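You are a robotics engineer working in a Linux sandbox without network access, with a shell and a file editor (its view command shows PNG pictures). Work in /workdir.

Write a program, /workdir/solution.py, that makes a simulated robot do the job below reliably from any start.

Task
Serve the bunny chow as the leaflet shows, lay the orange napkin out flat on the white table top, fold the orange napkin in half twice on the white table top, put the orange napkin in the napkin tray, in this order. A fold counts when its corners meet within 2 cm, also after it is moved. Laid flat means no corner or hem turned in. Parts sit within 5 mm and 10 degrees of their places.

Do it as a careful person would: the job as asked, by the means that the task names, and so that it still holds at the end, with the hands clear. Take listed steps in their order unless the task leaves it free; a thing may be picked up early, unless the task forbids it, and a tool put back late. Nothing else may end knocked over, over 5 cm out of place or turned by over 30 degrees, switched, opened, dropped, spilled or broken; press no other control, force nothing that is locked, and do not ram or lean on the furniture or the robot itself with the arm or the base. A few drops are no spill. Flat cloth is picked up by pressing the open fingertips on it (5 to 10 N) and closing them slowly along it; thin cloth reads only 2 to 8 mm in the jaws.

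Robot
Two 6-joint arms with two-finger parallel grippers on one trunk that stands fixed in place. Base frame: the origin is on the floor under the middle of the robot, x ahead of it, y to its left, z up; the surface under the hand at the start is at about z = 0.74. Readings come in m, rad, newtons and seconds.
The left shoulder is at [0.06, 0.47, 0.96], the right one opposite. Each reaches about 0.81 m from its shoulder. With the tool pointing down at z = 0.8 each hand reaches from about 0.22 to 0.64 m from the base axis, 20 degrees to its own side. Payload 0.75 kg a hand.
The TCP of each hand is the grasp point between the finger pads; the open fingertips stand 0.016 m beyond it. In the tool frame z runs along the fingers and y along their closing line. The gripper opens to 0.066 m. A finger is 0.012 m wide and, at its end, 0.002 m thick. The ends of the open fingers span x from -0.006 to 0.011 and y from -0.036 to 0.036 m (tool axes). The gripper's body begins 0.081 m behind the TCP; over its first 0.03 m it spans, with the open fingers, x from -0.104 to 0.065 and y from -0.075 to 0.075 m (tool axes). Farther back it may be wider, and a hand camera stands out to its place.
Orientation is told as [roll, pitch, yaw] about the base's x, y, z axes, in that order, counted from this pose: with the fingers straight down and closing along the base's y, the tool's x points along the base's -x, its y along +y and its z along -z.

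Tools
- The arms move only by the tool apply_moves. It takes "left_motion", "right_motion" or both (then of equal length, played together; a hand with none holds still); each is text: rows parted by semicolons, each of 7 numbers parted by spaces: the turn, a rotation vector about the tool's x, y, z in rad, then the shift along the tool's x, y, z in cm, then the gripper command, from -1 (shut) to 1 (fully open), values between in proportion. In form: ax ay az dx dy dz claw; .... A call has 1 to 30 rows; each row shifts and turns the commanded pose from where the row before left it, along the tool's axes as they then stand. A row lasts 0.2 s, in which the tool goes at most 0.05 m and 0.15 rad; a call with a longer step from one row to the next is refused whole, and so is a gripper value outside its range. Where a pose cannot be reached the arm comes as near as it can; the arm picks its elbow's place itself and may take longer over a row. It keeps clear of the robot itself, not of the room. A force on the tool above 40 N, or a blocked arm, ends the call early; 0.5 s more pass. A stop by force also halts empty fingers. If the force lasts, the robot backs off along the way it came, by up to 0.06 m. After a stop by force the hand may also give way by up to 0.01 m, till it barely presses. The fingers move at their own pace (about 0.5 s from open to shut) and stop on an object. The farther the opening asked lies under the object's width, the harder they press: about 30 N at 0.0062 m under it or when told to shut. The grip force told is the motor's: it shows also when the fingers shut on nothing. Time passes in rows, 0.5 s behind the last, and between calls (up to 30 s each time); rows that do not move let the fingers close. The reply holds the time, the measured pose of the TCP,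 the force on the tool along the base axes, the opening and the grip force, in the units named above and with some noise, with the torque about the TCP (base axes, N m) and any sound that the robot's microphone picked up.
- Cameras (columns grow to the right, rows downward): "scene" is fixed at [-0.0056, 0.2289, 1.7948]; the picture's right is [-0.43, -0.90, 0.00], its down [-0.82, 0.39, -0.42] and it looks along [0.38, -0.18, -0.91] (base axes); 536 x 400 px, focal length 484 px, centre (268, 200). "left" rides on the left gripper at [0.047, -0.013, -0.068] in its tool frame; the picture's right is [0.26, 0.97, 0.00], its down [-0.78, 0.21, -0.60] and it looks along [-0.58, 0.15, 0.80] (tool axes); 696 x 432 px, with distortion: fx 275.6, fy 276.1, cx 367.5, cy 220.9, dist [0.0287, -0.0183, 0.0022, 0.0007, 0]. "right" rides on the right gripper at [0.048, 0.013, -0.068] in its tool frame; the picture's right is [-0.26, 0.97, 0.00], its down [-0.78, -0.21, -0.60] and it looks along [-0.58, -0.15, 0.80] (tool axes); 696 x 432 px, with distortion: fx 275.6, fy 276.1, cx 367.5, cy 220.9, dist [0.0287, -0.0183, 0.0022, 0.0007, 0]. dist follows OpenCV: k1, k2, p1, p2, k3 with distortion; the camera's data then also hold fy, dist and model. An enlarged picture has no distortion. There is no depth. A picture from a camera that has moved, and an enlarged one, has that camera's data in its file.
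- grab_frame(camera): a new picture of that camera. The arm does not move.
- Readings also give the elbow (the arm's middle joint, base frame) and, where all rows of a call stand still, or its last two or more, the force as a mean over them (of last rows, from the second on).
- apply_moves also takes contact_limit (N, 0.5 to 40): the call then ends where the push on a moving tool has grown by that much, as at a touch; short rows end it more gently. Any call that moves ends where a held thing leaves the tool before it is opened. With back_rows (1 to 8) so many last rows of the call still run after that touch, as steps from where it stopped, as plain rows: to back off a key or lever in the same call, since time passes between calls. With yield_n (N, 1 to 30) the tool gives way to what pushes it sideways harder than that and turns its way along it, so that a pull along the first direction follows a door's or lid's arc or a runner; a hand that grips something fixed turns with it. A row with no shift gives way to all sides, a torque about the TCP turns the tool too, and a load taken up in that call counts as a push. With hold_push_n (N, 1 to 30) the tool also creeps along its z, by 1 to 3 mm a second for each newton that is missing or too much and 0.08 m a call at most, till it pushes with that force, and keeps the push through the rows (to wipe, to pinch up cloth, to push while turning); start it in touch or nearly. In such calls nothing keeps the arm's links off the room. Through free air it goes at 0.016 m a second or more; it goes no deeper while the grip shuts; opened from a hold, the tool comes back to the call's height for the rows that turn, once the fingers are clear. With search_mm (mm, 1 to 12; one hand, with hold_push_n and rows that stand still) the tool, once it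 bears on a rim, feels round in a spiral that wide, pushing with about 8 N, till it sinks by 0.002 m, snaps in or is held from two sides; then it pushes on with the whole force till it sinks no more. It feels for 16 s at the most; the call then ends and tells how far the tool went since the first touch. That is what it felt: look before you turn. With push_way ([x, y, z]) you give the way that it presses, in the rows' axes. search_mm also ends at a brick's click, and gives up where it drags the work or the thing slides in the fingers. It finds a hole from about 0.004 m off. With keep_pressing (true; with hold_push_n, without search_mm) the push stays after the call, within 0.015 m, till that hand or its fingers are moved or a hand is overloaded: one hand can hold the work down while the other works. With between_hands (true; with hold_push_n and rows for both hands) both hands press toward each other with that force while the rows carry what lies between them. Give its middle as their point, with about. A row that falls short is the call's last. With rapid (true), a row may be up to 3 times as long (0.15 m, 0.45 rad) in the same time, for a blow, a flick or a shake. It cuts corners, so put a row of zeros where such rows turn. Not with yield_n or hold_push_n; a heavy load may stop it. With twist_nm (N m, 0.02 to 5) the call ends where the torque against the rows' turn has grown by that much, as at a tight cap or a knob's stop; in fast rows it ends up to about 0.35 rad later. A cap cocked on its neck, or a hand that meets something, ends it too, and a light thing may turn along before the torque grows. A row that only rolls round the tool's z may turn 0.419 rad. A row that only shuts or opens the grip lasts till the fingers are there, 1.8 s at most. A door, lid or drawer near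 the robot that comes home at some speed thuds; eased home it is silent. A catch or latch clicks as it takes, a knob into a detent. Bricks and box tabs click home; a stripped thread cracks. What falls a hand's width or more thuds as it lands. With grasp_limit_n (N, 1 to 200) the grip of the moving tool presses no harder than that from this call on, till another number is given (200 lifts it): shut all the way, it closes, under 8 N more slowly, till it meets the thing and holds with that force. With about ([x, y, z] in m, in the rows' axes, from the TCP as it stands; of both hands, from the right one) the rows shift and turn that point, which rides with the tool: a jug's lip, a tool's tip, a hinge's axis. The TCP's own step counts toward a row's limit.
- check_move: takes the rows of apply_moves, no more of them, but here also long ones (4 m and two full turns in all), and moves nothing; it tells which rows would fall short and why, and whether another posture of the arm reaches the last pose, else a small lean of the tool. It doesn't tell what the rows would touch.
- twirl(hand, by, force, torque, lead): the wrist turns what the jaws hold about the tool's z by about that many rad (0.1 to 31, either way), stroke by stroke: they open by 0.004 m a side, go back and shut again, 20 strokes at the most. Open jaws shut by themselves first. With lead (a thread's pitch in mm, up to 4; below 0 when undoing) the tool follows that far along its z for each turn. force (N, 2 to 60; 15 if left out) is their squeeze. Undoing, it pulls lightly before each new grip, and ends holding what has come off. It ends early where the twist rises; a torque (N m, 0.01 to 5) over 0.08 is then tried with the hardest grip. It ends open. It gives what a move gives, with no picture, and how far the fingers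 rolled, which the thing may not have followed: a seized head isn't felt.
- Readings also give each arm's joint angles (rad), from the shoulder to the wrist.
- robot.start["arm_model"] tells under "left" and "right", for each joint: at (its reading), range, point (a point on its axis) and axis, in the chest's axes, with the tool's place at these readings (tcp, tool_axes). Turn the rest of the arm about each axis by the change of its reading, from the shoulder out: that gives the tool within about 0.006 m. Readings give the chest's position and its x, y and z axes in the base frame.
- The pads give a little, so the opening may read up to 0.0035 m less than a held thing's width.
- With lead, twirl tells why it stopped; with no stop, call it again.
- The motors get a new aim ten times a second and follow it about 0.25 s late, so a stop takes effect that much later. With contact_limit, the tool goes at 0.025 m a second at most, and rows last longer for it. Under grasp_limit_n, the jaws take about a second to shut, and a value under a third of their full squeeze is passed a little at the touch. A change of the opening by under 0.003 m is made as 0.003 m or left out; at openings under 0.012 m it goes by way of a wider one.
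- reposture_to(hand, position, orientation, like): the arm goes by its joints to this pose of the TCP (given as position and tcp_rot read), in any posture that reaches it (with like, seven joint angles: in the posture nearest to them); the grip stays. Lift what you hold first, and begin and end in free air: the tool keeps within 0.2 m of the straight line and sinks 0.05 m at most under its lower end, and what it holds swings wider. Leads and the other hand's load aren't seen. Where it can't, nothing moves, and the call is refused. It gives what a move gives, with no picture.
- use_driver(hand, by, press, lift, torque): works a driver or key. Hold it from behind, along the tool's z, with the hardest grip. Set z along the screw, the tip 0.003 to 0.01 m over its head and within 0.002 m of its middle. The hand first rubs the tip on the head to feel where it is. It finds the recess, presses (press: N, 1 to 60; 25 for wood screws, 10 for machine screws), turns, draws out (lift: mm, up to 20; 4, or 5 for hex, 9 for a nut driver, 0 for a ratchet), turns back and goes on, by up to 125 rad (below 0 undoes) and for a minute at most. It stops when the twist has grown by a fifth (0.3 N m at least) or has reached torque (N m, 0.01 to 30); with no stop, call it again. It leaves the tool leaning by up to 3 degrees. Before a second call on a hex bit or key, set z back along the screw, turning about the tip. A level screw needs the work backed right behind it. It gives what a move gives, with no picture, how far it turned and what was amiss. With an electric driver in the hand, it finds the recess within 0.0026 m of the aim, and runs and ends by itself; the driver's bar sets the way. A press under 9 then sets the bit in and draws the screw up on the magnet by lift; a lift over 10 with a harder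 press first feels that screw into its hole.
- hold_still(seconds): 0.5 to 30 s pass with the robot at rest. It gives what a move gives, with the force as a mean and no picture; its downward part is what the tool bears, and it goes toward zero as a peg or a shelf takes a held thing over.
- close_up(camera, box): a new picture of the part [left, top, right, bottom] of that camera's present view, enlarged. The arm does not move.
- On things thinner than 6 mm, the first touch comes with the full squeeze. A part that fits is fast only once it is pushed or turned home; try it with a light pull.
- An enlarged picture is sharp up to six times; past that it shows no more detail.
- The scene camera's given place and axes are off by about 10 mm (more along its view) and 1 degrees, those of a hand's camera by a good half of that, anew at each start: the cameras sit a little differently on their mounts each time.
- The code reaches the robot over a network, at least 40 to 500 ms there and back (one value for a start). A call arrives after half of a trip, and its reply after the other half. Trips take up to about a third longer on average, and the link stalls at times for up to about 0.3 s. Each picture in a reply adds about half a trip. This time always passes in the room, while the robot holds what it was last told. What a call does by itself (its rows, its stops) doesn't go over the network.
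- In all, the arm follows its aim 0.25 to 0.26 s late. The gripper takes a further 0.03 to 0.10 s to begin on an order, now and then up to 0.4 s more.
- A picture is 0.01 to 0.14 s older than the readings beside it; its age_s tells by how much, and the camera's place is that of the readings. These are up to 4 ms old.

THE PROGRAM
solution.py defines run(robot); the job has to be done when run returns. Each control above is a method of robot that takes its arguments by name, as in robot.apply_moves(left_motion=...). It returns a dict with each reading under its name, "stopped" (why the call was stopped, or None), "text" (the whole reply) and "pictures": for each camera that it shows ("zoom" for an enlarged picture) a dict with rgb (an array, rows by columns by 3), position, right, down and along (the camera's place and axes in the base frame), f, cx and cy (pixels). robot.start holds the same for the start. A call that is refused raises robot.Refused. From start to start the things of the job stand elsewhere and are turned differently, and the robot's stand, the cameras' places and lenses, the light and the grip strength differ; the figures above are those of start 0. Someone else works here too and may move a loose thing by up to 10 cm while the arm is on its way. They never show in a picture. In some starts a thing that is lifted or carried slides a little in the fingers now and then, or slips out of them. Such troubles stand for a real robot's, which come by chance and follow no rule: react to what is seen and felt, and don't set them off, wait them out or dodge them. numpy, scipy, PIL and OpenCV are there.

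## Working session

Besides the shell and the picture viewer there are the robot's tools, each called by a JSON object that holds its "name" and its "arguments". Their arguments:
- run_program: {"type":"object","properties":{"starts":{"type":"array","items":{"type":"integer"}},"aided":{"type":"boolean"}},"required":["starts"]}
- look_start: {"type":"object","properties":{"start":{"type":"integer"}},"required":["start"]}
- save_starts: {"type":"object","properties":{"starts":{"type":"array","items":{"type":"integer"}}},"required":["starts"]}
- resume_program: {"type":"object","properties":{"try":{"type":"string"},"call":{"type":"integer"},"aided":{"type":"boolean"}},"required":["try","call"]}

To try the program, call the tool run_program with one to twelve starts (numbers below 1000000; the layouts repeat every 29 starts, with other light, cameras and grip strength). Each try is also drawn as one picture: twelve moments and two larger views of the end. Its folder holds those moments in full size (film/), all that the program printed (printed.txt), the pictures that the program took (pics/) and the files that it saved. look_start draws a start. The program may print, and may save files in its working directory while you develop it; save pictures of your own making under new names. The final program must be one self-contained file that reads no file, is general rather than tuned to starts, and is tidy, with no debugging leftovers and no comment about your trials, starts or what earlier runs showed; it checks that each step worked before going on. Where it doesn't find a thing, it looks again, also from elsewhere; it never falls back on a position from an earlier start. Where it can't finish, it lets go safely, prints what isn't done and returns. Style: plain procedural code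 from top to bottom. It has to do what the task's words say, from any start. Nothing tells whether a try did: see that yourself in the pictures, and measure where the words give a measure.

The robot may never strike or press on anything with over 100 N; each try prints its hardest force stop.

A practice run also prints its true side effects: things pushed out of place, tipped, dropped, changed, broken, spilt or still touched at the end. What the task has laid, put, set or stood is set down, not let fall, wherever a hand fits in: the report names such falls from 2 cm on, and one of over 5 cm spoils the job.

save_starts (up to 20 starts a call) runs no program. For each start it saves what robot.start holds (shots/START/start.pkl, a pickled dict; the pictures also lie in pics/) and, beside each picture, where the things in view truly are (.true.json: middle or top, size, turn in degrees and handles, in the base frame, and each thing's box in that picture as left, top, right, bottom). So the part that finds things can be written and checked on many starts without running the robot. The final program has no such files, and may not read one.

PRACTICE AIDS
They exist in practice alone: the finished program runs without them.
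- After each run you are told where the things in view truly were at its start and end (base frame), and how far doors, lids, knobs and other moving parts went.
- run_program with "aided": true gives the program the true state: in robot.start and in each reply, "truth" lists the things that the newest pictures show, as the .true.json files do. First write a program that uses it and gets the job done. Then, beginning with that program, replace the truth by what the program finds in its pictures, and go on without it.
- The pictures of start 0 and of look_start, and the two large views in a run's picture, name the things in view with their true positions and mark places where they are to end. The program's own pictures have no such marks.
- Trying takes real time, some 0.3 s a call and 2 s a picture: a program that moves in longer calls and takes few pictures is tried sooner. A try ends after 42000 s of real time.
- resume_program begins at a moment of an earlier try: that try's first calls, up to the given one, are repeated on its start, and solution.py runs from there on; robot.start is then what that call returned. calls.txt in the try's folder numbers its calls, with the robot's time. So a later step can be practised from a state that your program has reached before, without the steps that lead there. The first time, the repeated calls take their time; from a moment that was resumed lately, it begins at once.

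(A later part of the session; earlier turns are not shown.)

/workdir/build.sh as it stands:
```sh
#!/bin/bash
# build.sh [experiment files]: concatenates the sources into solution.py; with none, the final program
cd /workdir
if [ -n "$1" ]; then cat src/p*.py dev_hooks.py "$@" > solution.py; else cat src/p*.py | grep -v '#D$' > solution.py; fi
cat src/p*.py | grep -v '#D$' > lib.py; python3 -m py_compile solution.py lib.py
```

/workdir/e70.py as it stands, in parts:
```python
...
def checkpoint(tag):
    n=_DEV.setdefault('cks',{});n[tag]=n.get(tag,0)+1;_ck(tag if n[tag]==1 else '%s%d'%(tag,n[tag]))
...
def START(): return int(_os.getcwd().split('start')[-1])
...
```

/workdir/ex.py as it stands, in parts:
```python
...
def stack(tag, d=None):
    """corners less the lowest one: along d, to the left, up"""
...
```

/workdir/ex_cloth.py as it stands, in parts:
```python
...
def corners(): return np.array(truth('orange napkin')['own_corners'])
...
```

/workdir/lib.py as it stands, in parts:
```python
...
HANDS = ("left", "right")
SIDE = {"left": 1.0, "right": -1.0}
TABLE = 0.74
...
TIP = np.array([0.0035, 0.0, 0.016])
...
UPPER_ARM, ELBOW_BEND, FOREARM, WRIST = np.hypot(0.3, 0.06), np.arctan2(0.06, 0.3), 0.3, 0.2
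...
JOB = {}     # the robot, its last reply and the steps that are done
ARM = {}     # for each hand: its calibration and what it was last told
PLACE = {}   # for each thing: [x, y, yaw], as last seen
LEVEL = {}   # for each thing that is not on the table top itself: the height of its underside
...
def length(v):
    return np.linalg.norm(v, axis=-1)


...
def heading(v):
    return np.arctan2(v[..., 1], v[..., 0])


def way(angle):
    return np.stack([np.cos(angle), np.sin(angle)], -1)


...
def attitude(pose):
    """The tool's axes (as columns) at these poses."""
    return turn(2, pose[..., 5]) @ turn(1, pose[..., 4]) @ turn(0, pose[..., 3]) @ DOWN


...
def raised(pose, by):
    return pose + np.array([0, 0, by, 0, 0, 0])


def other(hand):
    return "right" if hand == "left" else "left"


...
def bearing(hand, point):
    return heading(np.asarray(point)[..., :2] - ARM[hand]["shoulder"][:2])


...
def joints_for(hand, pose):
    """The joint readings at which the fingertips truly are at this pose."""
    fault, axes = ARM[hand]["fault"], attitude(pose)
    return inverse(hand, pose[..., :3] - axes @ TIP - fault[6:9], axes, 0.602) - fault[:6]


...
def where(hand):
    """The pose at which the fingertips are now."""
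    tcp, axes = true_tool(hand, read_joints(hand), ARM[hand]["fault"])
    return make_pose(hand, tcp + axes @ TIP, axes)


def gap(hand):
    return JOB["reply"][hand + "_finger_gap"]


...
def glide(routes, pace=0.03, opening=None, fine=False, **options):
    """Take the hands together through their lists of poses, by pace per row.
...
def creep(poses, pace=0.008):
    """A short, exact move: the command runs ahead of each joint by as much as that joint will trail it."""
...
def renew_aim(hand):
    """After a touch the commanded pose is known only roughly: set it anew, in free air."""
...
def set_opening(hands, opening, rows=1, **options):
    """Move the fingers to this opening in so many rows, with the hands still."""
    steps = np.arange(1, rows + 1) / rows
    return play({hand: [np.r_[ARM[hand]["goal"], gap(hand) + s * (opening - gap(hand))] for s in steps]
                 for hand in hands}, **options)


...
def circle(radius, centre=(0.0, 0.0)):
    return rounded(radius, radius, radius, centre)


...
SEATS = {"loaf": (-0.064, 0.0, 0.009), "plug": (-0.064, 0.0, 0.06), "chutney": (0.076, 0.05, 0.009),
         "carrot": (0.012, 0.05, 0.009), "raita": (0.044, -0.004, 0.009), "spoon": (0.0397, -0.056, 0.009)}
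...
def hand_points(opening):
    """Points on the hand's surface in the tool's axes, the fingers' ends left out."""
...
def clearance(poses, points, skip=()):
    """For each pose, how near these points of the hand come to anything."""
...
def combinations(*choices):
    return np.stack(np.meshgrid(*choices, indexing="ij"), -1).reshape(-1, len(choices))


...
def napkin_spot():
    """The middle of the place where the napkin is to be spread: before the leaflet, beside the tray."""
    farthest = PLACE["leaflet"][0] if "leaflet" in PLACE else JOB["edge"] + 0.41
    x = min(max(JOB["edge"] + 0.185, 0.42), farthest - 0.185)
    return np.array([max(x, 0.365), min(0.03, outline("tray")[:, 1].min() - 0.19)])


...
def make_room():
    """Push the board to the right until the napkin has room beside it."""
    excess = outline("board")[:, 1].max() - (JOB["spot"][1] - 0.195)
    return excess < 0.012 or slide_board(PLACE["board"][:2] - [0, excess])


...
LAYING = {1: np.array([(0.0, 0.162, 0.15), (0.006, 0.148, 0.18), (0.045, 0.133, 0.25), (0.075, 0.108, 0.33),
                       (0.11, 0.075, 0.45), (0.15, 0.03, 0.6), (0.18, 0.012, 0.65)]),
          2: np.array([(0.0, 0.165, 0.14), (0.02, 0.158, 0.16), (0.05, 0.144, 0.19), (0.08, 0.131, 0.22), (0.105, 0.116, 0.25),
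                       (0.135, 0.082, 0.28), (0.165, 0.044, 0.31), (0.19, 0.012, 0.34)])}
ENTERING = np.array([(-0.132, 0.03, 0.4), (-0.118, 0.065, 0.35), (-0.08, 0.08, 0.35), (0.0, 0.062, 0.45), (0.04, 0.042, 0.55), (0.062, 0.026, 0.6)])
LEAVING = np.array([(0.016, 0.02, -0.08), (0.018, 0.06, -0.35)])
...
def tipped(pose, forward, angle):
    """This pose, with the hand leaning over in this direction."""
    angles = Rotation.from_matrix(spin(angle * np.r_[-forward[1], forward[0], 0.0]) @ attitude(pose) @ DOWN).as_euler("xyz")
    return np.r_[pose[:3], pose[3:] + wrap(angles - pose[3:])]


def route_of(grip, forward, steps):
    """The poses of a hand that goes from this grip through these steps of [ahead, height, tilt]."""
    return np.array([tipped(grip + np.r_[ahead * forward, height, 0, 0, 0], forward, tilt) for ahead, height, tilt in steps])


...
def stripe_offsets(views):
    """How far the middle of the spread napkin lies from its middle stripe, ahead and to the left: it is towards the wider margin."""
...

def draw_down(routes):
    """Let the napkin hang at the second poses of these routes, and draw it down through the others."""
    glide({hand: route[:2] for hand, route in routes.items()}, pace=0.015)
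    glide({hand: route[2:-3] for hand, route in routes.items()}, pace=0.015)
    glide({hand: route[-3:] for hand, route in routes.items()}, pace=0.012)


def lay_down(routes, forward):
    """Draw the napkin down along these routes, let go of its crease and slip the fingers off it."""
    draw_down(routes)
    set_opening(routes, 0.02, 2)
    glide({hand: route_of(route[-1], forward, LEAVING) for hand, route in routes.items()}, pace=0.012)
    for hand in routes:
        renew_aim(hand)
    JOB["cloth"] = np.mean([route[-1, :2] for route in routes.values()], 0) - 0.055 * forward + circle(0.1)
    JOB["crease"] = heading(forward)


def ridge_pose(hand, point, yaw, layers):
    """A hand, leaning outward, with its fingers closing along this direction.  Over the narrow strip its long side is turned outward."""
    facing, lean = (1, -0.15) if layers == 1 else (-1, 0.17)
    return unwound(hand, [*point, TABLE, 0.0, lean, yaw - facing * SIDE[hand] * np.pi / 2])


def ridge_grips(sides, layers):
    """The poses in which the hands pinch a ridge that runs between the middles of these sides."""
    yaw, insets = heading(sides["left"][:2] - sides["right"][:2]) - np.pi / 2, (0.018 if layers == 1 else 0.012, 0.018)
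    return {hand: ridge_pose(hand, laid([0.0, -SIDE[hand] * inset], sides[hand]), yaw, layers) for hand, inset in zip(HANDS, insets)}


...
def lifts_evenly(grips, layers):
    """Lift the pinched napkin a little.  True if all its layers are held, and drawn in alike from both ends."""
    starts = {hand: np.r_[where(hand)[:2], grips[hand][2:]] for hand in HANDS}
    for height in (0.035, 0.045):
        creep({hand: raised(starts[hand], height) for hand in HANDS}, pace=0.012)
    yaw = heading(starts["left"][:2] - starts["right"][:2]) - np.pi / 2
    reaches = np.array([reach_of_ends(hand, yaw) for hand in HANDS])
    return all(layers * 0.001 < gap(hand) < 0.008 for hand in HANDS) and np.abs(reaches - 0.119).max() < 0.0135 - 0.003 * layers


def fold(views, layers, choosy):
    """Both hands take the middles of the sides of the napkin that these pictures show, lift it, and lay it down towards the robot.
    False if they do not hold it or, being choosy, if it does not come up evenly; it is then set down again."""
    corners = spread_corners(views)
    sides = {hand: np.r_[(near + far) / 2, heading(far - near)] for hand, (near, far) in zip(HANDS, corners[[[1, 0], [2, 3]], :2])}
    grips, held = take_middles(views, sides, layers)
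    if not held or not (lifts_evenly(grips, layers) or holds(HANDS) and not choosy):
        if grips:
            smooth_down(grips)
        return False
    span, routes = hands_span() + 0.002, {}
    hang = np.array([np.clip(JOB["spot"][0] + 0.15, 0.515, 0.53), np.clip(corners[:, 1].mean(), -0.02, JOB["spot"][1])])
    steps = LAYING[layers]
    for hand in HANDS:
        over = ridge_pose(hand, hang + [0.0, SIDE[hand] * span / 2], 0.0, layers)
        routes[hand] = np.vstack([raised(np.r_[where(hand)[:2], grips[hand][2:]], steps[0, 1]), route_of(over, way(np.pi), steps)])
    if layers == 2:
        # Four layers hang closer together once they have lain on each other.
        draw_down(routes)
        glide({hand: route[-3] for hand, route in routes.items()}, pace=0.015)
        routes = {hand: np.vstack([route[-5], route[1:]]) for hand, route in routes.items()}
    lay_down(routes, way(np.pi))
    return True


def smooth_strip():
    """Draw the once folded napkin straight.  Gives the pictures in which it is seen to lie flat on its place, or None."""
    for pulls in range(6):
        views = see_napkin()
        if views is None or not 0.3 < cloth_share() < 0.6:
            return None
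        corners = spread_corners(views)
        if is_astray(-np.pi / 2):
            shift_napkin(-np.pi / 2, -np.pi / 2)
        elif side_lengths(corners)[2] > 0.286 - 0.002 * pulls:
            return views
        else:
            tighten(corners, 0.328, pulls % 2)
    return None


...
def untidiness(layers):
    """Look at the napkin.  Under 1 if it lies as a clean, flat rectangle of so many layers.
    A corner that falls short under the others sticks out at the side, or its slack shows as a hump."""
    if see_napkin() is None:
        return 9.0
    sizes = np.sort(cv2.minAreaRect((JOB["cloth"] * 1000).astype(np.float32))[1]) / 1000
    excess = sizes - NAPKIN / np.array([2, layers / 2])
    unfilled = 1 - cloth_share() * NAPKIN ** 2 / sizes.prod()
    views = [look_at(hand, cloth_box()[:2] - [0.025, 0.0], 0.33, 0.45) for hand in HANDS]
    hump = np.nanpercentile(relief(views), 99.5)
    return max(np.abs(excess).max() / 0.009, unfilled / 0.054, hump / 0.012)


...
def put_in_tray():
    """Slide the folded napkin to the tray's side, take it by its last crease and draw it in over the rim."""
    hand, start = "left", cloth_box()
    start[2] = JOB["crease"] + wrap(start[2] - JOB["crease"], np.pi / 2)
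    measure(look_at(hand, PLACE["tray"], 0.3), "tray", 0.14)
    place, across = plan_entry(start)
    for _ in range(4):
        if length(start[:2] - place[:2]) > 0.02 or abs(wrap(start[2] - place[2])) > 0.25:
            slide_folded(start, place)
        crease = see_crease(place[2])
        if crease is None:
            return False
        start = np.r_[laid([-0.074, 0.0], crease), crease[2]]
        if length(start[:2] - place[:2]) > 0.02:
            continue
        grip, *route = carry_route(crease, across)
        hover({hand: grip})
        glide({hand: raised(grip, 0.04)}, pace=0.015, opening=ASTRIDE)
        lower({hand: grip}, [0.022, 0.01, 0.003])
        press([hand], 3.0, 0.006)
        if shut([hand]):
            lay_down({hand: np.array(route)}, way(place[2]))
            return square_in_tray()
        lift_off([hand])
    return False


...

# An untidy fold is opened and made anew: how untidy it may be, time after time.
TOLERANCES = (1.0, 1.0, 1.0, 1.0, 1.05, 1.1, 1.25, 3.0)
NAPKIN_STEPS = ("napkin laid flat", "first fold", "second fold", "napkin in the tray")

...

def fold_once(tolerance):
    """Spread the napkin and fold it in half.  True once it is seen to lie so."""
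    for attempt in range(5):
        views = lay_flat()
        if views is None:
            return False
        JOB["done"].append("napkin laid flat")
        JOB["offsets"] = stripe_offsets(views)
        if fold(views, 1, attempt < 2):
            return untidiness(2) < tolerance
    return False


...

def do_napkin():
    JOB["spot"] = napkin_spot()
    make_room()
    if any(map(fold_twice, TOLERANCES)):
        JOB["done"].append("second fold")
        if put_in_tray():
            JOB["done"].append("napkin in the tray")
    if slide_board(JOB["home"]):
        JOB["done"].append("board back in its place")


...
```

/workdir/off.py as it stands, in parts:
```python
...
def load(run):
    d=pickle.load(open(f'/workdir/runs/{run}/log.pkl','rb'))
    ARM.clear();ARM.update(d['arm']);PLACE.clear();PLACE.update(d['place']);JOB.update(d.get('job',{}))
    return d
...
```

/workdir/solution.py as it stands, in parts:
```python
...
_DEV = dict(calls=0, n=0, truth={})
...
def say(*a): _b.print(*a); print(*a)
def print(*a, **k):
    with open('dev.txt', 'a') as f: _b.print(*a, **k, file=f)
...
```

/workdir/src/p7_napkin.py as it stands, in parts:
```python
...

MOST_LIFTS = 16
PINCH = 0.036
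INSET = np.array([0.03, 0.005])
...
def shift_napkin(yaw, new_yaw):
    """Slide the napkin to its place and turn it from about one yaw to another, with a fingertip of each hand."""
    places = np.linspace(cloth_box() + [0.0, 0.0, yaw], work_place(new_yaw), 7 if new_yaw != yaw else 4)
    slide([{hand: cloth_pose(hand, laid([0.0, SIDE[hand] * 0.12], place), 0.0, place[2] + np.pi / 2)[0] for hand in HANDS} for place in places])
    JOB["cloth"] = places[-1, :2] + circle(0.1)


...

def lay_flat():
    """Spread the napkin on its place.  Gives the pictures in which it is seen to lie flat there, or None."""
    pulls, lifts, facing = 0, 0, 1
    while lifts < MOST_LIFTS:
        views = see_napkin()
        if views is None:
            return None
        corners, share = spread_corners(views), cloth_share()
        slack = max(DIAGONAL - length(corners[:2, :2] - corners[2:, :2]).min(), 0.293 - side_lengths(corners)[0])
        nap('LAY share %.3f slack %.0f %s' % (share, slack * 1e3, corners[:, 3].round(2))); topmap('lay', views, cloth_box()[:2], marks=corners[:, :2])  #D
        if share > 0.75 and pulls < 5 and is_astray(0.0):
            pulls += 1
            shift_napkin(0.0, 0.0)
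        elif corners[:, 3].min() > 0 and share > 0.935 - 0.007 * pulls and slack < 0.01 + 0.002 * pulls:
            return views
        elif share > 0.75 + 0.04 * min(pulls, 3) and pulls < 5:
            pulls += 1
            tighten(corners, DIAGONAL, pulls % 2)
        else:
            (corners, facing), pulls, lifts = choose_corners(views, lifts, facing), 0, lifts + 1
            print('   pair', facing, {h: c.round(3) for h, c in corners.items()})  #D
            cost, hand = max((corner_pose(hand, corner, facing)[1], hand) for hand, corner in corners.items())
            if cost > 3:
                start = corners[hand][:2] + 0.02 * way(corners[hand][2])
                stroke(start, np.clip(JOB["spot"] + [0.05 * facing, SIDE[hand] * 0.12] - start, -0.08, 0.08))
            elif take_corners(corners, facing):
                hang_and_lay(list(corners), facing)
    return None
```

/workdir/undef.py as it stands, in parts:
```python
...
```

```bash
cd /workdir && cp -r src src_bak_2200 && python3 - <<'E'
import re
p='src/p8_fold.py';s=open(p).read()
s=s.replace('''          2: np.array([(0.0, 0.165, 0.14), (0.02, 0.158, 0.16), (0.05, 0.144, 0.19), (0.08, 0.131, 0.22), (0.105, 0.116, 0.25),
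                       (0.135, 0.082, 0.28), (0.165, 0.044, 0.31), (0.19, 0.012, 0.34)])}
''','''          2: np.array([(0.0, 0.15, 0.09), (0.012, 0.132, 0.1), (0.04, 0.119, 0.13), (0.07, 0.108, 0.16), (0.1, 0.092, 0.19),
                       (0.128, 0.064, 0.23), (0.152, 0.034, 0.26), (0.17, 0.012, 0.29)])}
HANGING_FREE = 0.166
# The least that the left and the right hand's jaws read when they have all of a ridge, of one layer and of two.
FULL_PINCH = {1: (0.001, 0.001), 2: (0.00205, 0.00225)}
''')
a=s.index('def draw_down(routes):');b=s.index('def ridge_pose(')
s=s[:a]+'''def draw_down(routes):
    """Let the napkin hang at the second poses of these routes, and draw it down through the others."""
    glide({hand: route[:2] for hand, route in routes.items()}, pace=0.015)
    stack('   hang')  #D
    glide({hand: route[2:-3] for hand, route in routes.items()}, pace=0.015)
    glide({hand: route[-3:] for hand, route in routes.items()}, pace=0.012)


def ease_down(routes):
    """Like draw_down, but in exact steps, which keep the hands level and the crease taut."""
    glide({hand: [route[0], raised(route[1], 0.02)] for hand, route in routes.items()}, pace=0.015)
    stack('   hang')  #D
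    for poses in zip(*(route[1:] for route in routes.values())):
        creep(dict(zip(routes, poses)), pace=0.012)


def leave_crease(routes, forward):
    """At the end of these routes, let go of the napkin's crease and slip the fingers off it."""
    stack('   low %s %s' % ([round((where(h)[2] - TABLE) * 1e3) for h in routes], [gap(h) for h in routes]))  #D
    set_opening(routes, 0.02, 2)
    glide({hand: route_of(route[-1], forward, LEAVING) for hand, route in routes.items()}, pace=0.012)
    for hand in routes:
        renew_aim(hand)
    stack('   off')  #D
    JOB["cloth"] = np.mean([route[-1, :2] for route in routes.values()], 0) - 0.055 * forward + circle(0.1)
    JOB["crease"] = heading(forward)


'''+s[b:]
s=s.replace('''    return all(layers * 0.001 < gap(hand) < 0.008 for hand in HANDS) and np.abs(reaches - 0.119).max() < 0.0135 - 0.003 * layers
''','''    full = all(least < gap(hand) < 0.008 for hand, least in zip(HANDS, FULL_PINCH[layers]))
    return full and np.abs(reaches - 0.119).max() < 0.0135 - 0.003 * layers


def laying_routes(aside, layers):
    """For each hand, its way down towards the robot, about so far to the left.  The narrow strip is laid as near as there is room."""
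    span, plans = hands_span() + 0.002, []
    farthest = np.clip(JOB["spot"][0] + 0.15, 0.515, 0.53)
    for hang in [(farthest, aside)] if layers == 1 else combinations([0.485, 0.5, farthest], [0.0, -0.02]):
        routes = {hand: route_of(ridge_pose(hand, np.add(hang, [0.0, SIDE[hand] * span / 2]), 0.0, layers), way(np.pi), LAYING[layers]) for hand in HANDS}
        room = min(clearance(route, hand_points(0.024), ["heap"]).min() for route in routes.values())
        plans.append((min(room, routes["left"][-1, 0] - JOB["edge"] - 0.04, 0.004), routes))
    print('   room', [round(p[0] * 1e3) for p in plans])  #D
    return max(plans, key=lambda plan: plan[0])[1]
''')
a=s.index('    span, routes = hands_span() + 0.002, {}');b=s.index('def smooth_strip')
s=s[:a]+'''    routes = {hand: np.vstack([raised(np.r_[where(hand)[:2], grips[hand][2:]], HANGING_FREE), route])
              for hand, route in laying_routes(np.clip(corners[:, 1].mean(), -0.02, JOB["spot"][1]), layers).items()}
    if layers == 1:
        draw_down(routes)
    else:
        # Four layers hang closer together once they have lain on each other.
        ease_down(routes)
        stack('   first')  #D
        glide({hand: raised(route[[-3, -5]], 0.02) for hand, route in routes.items()}, pace=0.02)
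        ease_down({hand: np.vstack([raised(route[2], 0.03), route[1:]]) for hand, route in routes.items()})
    leave_crease(routes, way(np.pi))
    return True


'''+s[b:]
s=s.replace('''            lay_down({hand: np.array(route)}, way(place[2]))
''','''            draw_down({hand: np.array(route)})
            leave_crease({hand: np.array(route)}, way(place[2]))
''')
s=s.replace("return max(np.abs(excess).max() / 0.009, unfilled / 0.054, hump / 0.012)","return max(np.abs(excess).max() / 0.009, unfilled / (0.042 + 0.006 * layers), hump / (0.008 + 0.002 * layers))")
open(p,'w').write(s)

p='src/p9_run.py';s=open(p).read()
a=s.index('# An untidy fold');b=s.index('NAPKIN_STEPS')
s=s[:a]+s[b:]
a=s.index('def fold_once');b=s.index('def do_napkin')
s=s[:a]+'''def is_tidy(layers):
    """True if this fold may stay.  An untidy one is opened and made anew; the demands ease as the time for that runs out."""
    return untidiness(layers) < np.interp(time_left(), [400.0, 800.0, 2500.0], [3.0, 1.25, 1.0])


def fold_once():
    """Spread the napkin and fold it in half.  True once it is seen to lie so."""
    for attempt in range(5):
        views = lay_flat()
        if views is None:
            return False
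        JOB["done"].append("napkin laid flat")
        JOB["offsets"] = stripe_offsets(views)
        checkpoint('flat')  #D
        if fold(views, 1, attempt < 2 and time_left() > 400):
            return is_tidy(2)
    return False


def fold_again():
    """Turn the once folded napkin a quarter round, its crease to the left, and fold it in half.  True once it is seen to lie so."""
    shift_napkin(0.0, -np.pi / 2)
    for attempt in range(9):
        views = smooth_strip()
        if views is None:
            return False
        checkpoint('turned')  #D
        if fold(views, 2, attempt < 7 and time_left() > 0):
            return is_tidy(4)
    return False


def fold_twice():
    """Spread the napkin and fold it twice, anew until both folds are tidy.  True once they are."""
    while time_left() > 0:
        JOB["done"] = list(SEATS)
        if fold_once():
            JOB["done"].append("first fold")
            if fold_again():
                JOB["done"].append("second fold")
                return True
    return False


'''+s[b:]
s=s.replace('''    if any(map(fold_twice, TOLERANCES)):
        JOB["done"].append("second fold")
''','''    if fold_twice():
''')
open(p,'w').write(s)
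p='src/p7_napkin.py';s=open(p).read()
s=s.replace('MOST_LIFTS = 16\n','TIME_ALLOWED = 1250.0\nMOST_LIFTS = 16\n')
s=s.replace('''def lay_flat():''','''def time_left():
    return TIME_ALLOWED - JOB["reply"]["time"]


def lay_flat():''')
s=s.replace("    while lifts < MOST_LIFTS:","    while lifts < MOST_LIFTS and time_left() > 0:")
open(p,'w').write(s)
E
grep -n "lay_down" src/*.py
cat > e78.py <<'E'
TIME_ALLOWED=1010.
PHI=np.array([0,0,.15,.33,.55,.88,1.22,1.57])
def zipped(end,span,alpha=0.,share=0.,lean=(0.,0.),dspan=0.,dtilt=0.,prof=None,drift=0.,twist=0.):
    Z=LAYING[2] if prof is None else prof;out=way(np.pi);left=way(np.pi/2)
    f=np.cos(alpha)*out-np.sin(alpha)*left;a=np.cos(alpha)*left+np.sin(alpha)*out
    k=np.cos(alpha)+abs(np.sin(alpha))*.074/.13;R={h:[] for h in HANDS}
    for (ahead,height,tilt),phi in zip(Z,PHI):
        d=np.r_[np.cos(alpha)*a-np.sin(alpha)*np.sin(phi)*f,-np.sin(alpha)*np.cos(phi)]
        m=np.r_[end+(ahead-Z[-1,0])*k*f-drift*np.interp(ahead,[0,.012,.1],[1,1,0])*a,height*k]
        yaw=heading(d)-np.pi/2;slope=-np.arcsin(d[2])
        for h,ln in zip(HANDS,lean):
            p=m+SIDE[h]*(span+dspan*(ahead<.11))/2*d
            R[h].append(raised(tipped(tipped(ridge_pose(h,p[:2],yaw+twist*(h=='right')*np.interp(ahead,[.07,.15],[1,0]),2),-way(yaw),tilt+dtilt*np.interp(ahead,[.07,.17],[1,0])),way(yaw+np.pi/2),share*slope+ln*np.cos(phi)),p[2]))
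    return {h:np.array(r) for h,r in R.items()}
VARS=dict(Z0={},N1=dict(alpha=-.12),N2=dict(alpha=-.25),LN=dict(lean=(.15,.15)),SM=dict(dspan=-.007),TB=dict(dtilt=-.25),TF=dict(dtilt=.25),DL=dict(drift=-.03))
_srv=serve
def serve(name):
    r=_srv(name)
    if not r: say('SERVE FAILED',name)
    return r or name=='spoon'
_ease=ease_down
def ease_down(routes):
    _DEV['eased']=_DEV.get('eased',0)+1
    end=np.mean([r[-1,:2] for r in routes.values()],0);span=length(routes['left'][-1,:2]-routes['right'][-1,:2])
    names=['Z0']
    if _DEV['eased']==2: names=['Z0']+list(np.roll(['N1','SM','TB','LN','DL','TF','N2'],START()))+['Z0']
    glide({h:r[0] for h,r in routes.items()},pace=.015)
    for k,name in enumerate(names):
        if 0<k<len(names)-1 and JOB['reply']['time']>1130: continue
        R=zipped(end,span,**VARS[name]);print('PATH',name,0,end)
        glide({h:raised(r[0],.02) for h,r in R.items()},pace=.015)
        for i in range(8):
            creep({h:r[i] for h,r in R.items()},pace=.012)
            if i in (0,3,7): stack('   %s %s %s span %.0f'%({0:'hang',3:'mid',7:'low'}[i],[round((where(h)[2]-TABLE)*1e3) for h in R],[gap(h) for h in R],1e3*(length(where('left')[:3]-where('right')[:3])-span)))
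        if k<len(names)-1: glide({h:raised(r[[5,3,0]],.02) for h,r in R.items()},pace=.02)
def is_tidy(layers):
    untidiness(layers);return True
def do_napkin():
    JOB['spot']=napkin_spot();make_room()
    global TIME_ALLOWED
    TIME_ALLOWED=800.
    views=lay_flat()
    if views is None: return
    TIME_ALLOWED=1010.
    JOB['offsets']=stripe_offsets(views)
    if not fold(views,1,False): return
    is_tidy(2)
    if fold_again() and JOB['reply']['time']<1130: put_in_tray()
def clear_hands(): pass
E
./build.sh ex.py e70.py e78.py && python3 undef.py solution.py
cat > t77.py <<'E'
import pickle,time
exec(open('lib.py').read());s=open('e78.py').read();exec(s[:s.index('_srv=')])
np.set_printoptions(precision=3,suppress=True,linewidth=150)
def short(h,r):
    f=ARM[h]['fault'];ax=attitude(r);w=length(r[:,:3]-ax@TIP-f[6:9]-WRIST*ax[...,2]-ARM[h]['shoulder']);q=joints_for(h,r)
    return max(w.max()-.602,0)*1e3,(-SIDE[h]*q[:,5]%(2*np.pi)).max(),clearance(r,hand_points(.024),['heap']).min()
hands_span=lambda:.117
for s in (118,119,121):
    d=pickle.load(open('runs/192_start%d/ck_up.pkl'%s,'rb'));ARM.update(d['arm']);PLACE.clear();PLACE.update(d['place']);LEVEL.update(d['level']);JOB.update(d['job'])
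    r=laying_routes(0.,2);end=np.mean([x[-1,:2] for x in r.values()],0);print(s,end,np.abs(zipped(end,.119)['left']-r['left']).max(), laying_routes(.02,1)['left'][[0,-1]])
    for n,v in VARS.items():
        R=zipped(end,.119,**v)
        print('  ',n,np.array([short(h,R[h]) for h in HANDS]).ravel())
E
python3 t77.py
```

```text
undefined []
118 [0.315 0.   ] 6.661338147750939e-16 [[ 0.53   0.08   0.902  0.152 -0.148 -1.593]
 [ 0.35   0.08   0.752  0.655 -0.119 -1.662]]
   Z0 [0.    2.98  0.025 0.    3.026 0.025]
   N1 [1.085 2.979 0.026 0.    3.025 0.026]
   N2 [34.035  2.978  0.027  0.     3.024  0.027]
   LN [0.    2.98  0.025 0.    3.026 0.025]
   SM [0.    2.98  0.025 0.    3.026 0.025]
   TB [7.033 2.98  0.025 3.361 3.026 0.025]
   TF [0.    2.98  0.025 0.    3.026 0.025]
   DL [0.    2.98  0.025 0.    3.026 0.025]
119 [0.315 0.   ] 6.661338147750939e-16 [[ 0.518  0.08   0.902  0.152 -0.148 -1.593]
 [ 0.338  0.08   0.752  0.655 -0.119 -1.662]]
   Z0 [0.    2.968 0.025 0.    2.965 0.005]
   N1 [0.    2.967 0.026 0.    2.963 0.005]
   N2 [31.348  2.966  0.027  0.     2.962  0.006]
   LN [0.    2.968 0.025 0.    2.965 0.005]
   SM [0.    2.968 0.025 0.    2.965 0.005]
   TB [4.702 2.968 0.025 1.607 2.965 0.005]
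   TF [0.    2.968 0.025 0.    2.965 0.005]
   DL [0.    2.968 0.025 0.    2.965 0.005]
121 [0.315 0.   ] 8.881784197001252e-16 [[ 0.53   0.08   0.902  0.152 -0.148 -1.593]
 [ 0.35   0.08   0.752  0.655 -0.119 -1.662]]
   Z0 [0.    2.934 0.025 0.    3.045 0.012]
   N1 [0.    2.933 0.026 0.    3.043 0.013]
   N2 [32.384  2.931  0.027  0.     3.042  0.014]
   LN [0.    2.934 0.025 0.    3.045 0.012]
   SM [0.    2.934 0.025 0.    3.045 0.012]
   TB [5.512 2.934 0.025 2.891 3.045 0.012]
   TF [0.    2.934 0.025 0.    3.045 0.012]
   DL [0.    2.934 0.025 0.    3.045 0.012]
```

```bash
cd /workdir && python3 - <<'E'
p='src/p8_fold.py';s=open(p).read()
s=s.replace('''        plans.append((min(room, routes["left"][-1, 0] - JOB["edge"] - 0.04, 0.004), routes))
''','''        wound = max(np.abs(joints_for(hand, route)[:, 5]).max() for hand, route in routes.items())
        plans.append((min(room, routes["left"][-1, 0] - JOB["edge"] - 0.04, 0.2 * (3.01 - wound), 0.004), routes))
''')
open(p,'w').write(s)
p='e78.py';s=open(p).read()
s=s.replace("N2=dict(alpha=-.25)","BR=dict(prof=np.vstack([[(-.035,.145,.09),(-.028,.126,.1),(.04,.121,.13)],LAYING[2][3:]]))").replace("'N2'","'BR'")
open(p,'w').write(s)
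E
./build.sh ex.py e70.py e78.py && python3 undef.py solution.py && python3 t77.py | grep -E "^1|BR|Z0"; sed -n '/^def fold(/,/^def smooth_strip/p' src/p8_fold.py
```

```text
undefined []
118 [0.33 0.  ] 6.661338147750939e-16 [[ 0.53   0.08   0.902  0.152 -0.148 -1.593]
   Z0 [0.    2.926 0.025 0.    2.971 0.025]
   BR [4.11  2.926 0.025 0.457 2.971 0.025]
119 [0.315 0.   ] 6.661338147750939e-16 [[ 0.518  0.08   0.902  0.152 -0.148 -1.593]
   Z0 [0.    2.968 0.025 0.    2.965 0.005]
   BR [0.    2.968 0.025 0.    2.965 0.005]
121 [0.33 0.  ] 6.661338147750939e-16 [[ 0.53   0.08   0.902  0.152 -0.148 -1.593]
   Z0 [0.    2.879 0.025 0.    2.989 0.012]
   BR [2.59  2.879 0.025 0.    2.989 0.012]
def fold(views, layers, choosy):
    """Both hands take the middles of the sides of the napkin that these pictures show, lift it, and lay it down towards the robot.
    False if they do not hold it or, being choosy, if it does not come up evenly; it is then set down again."""
    corners = spread_corners(views)
    sides = {hand: np.r_[(near + far) / 2, heading(far - near)] for hand, (near, far) in zip(HANDS, corners[[[1, 0], [2, 3]], :2])}
    stack('FOLD %d' % layers, -way(sides['left'][2]))  #D
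    grips, held = take_middles(views, sides, layers)
    ends('pinched')  #D
    if not held or not (lifts_evenly(grips, layers) or holds(HANDS) and not choosy):
        if grips:
            smooth_down(grips)
        return False
    routes = {hand: np.vstack([raised(np.r_[where(hand)[:2], grips[hand][2:]], HANGING_FREE), route])
              for hand, route in laying_routes(np.clip(corners[:, 1].mean(), -0.02, JOB["spot"][1]), layers).items()}
    if layers == 1:
        draw_down(routes)
    else:
        # Four layers hang closer together once they have lain on each other.
        ease_down(routes)
        stack('   first')  #D
        glide({hand: raised(route[[-3, -5]], 0.02) for hand, route in routes.items()}, pace=0.02)
        ease_down({hand: np.vstack([raised(route[2], 0.03), route[1:]]) for hand, route in routes.items()})
    leave_crease(routes, way(np.pi))
    return True


def smooth_strip():
```

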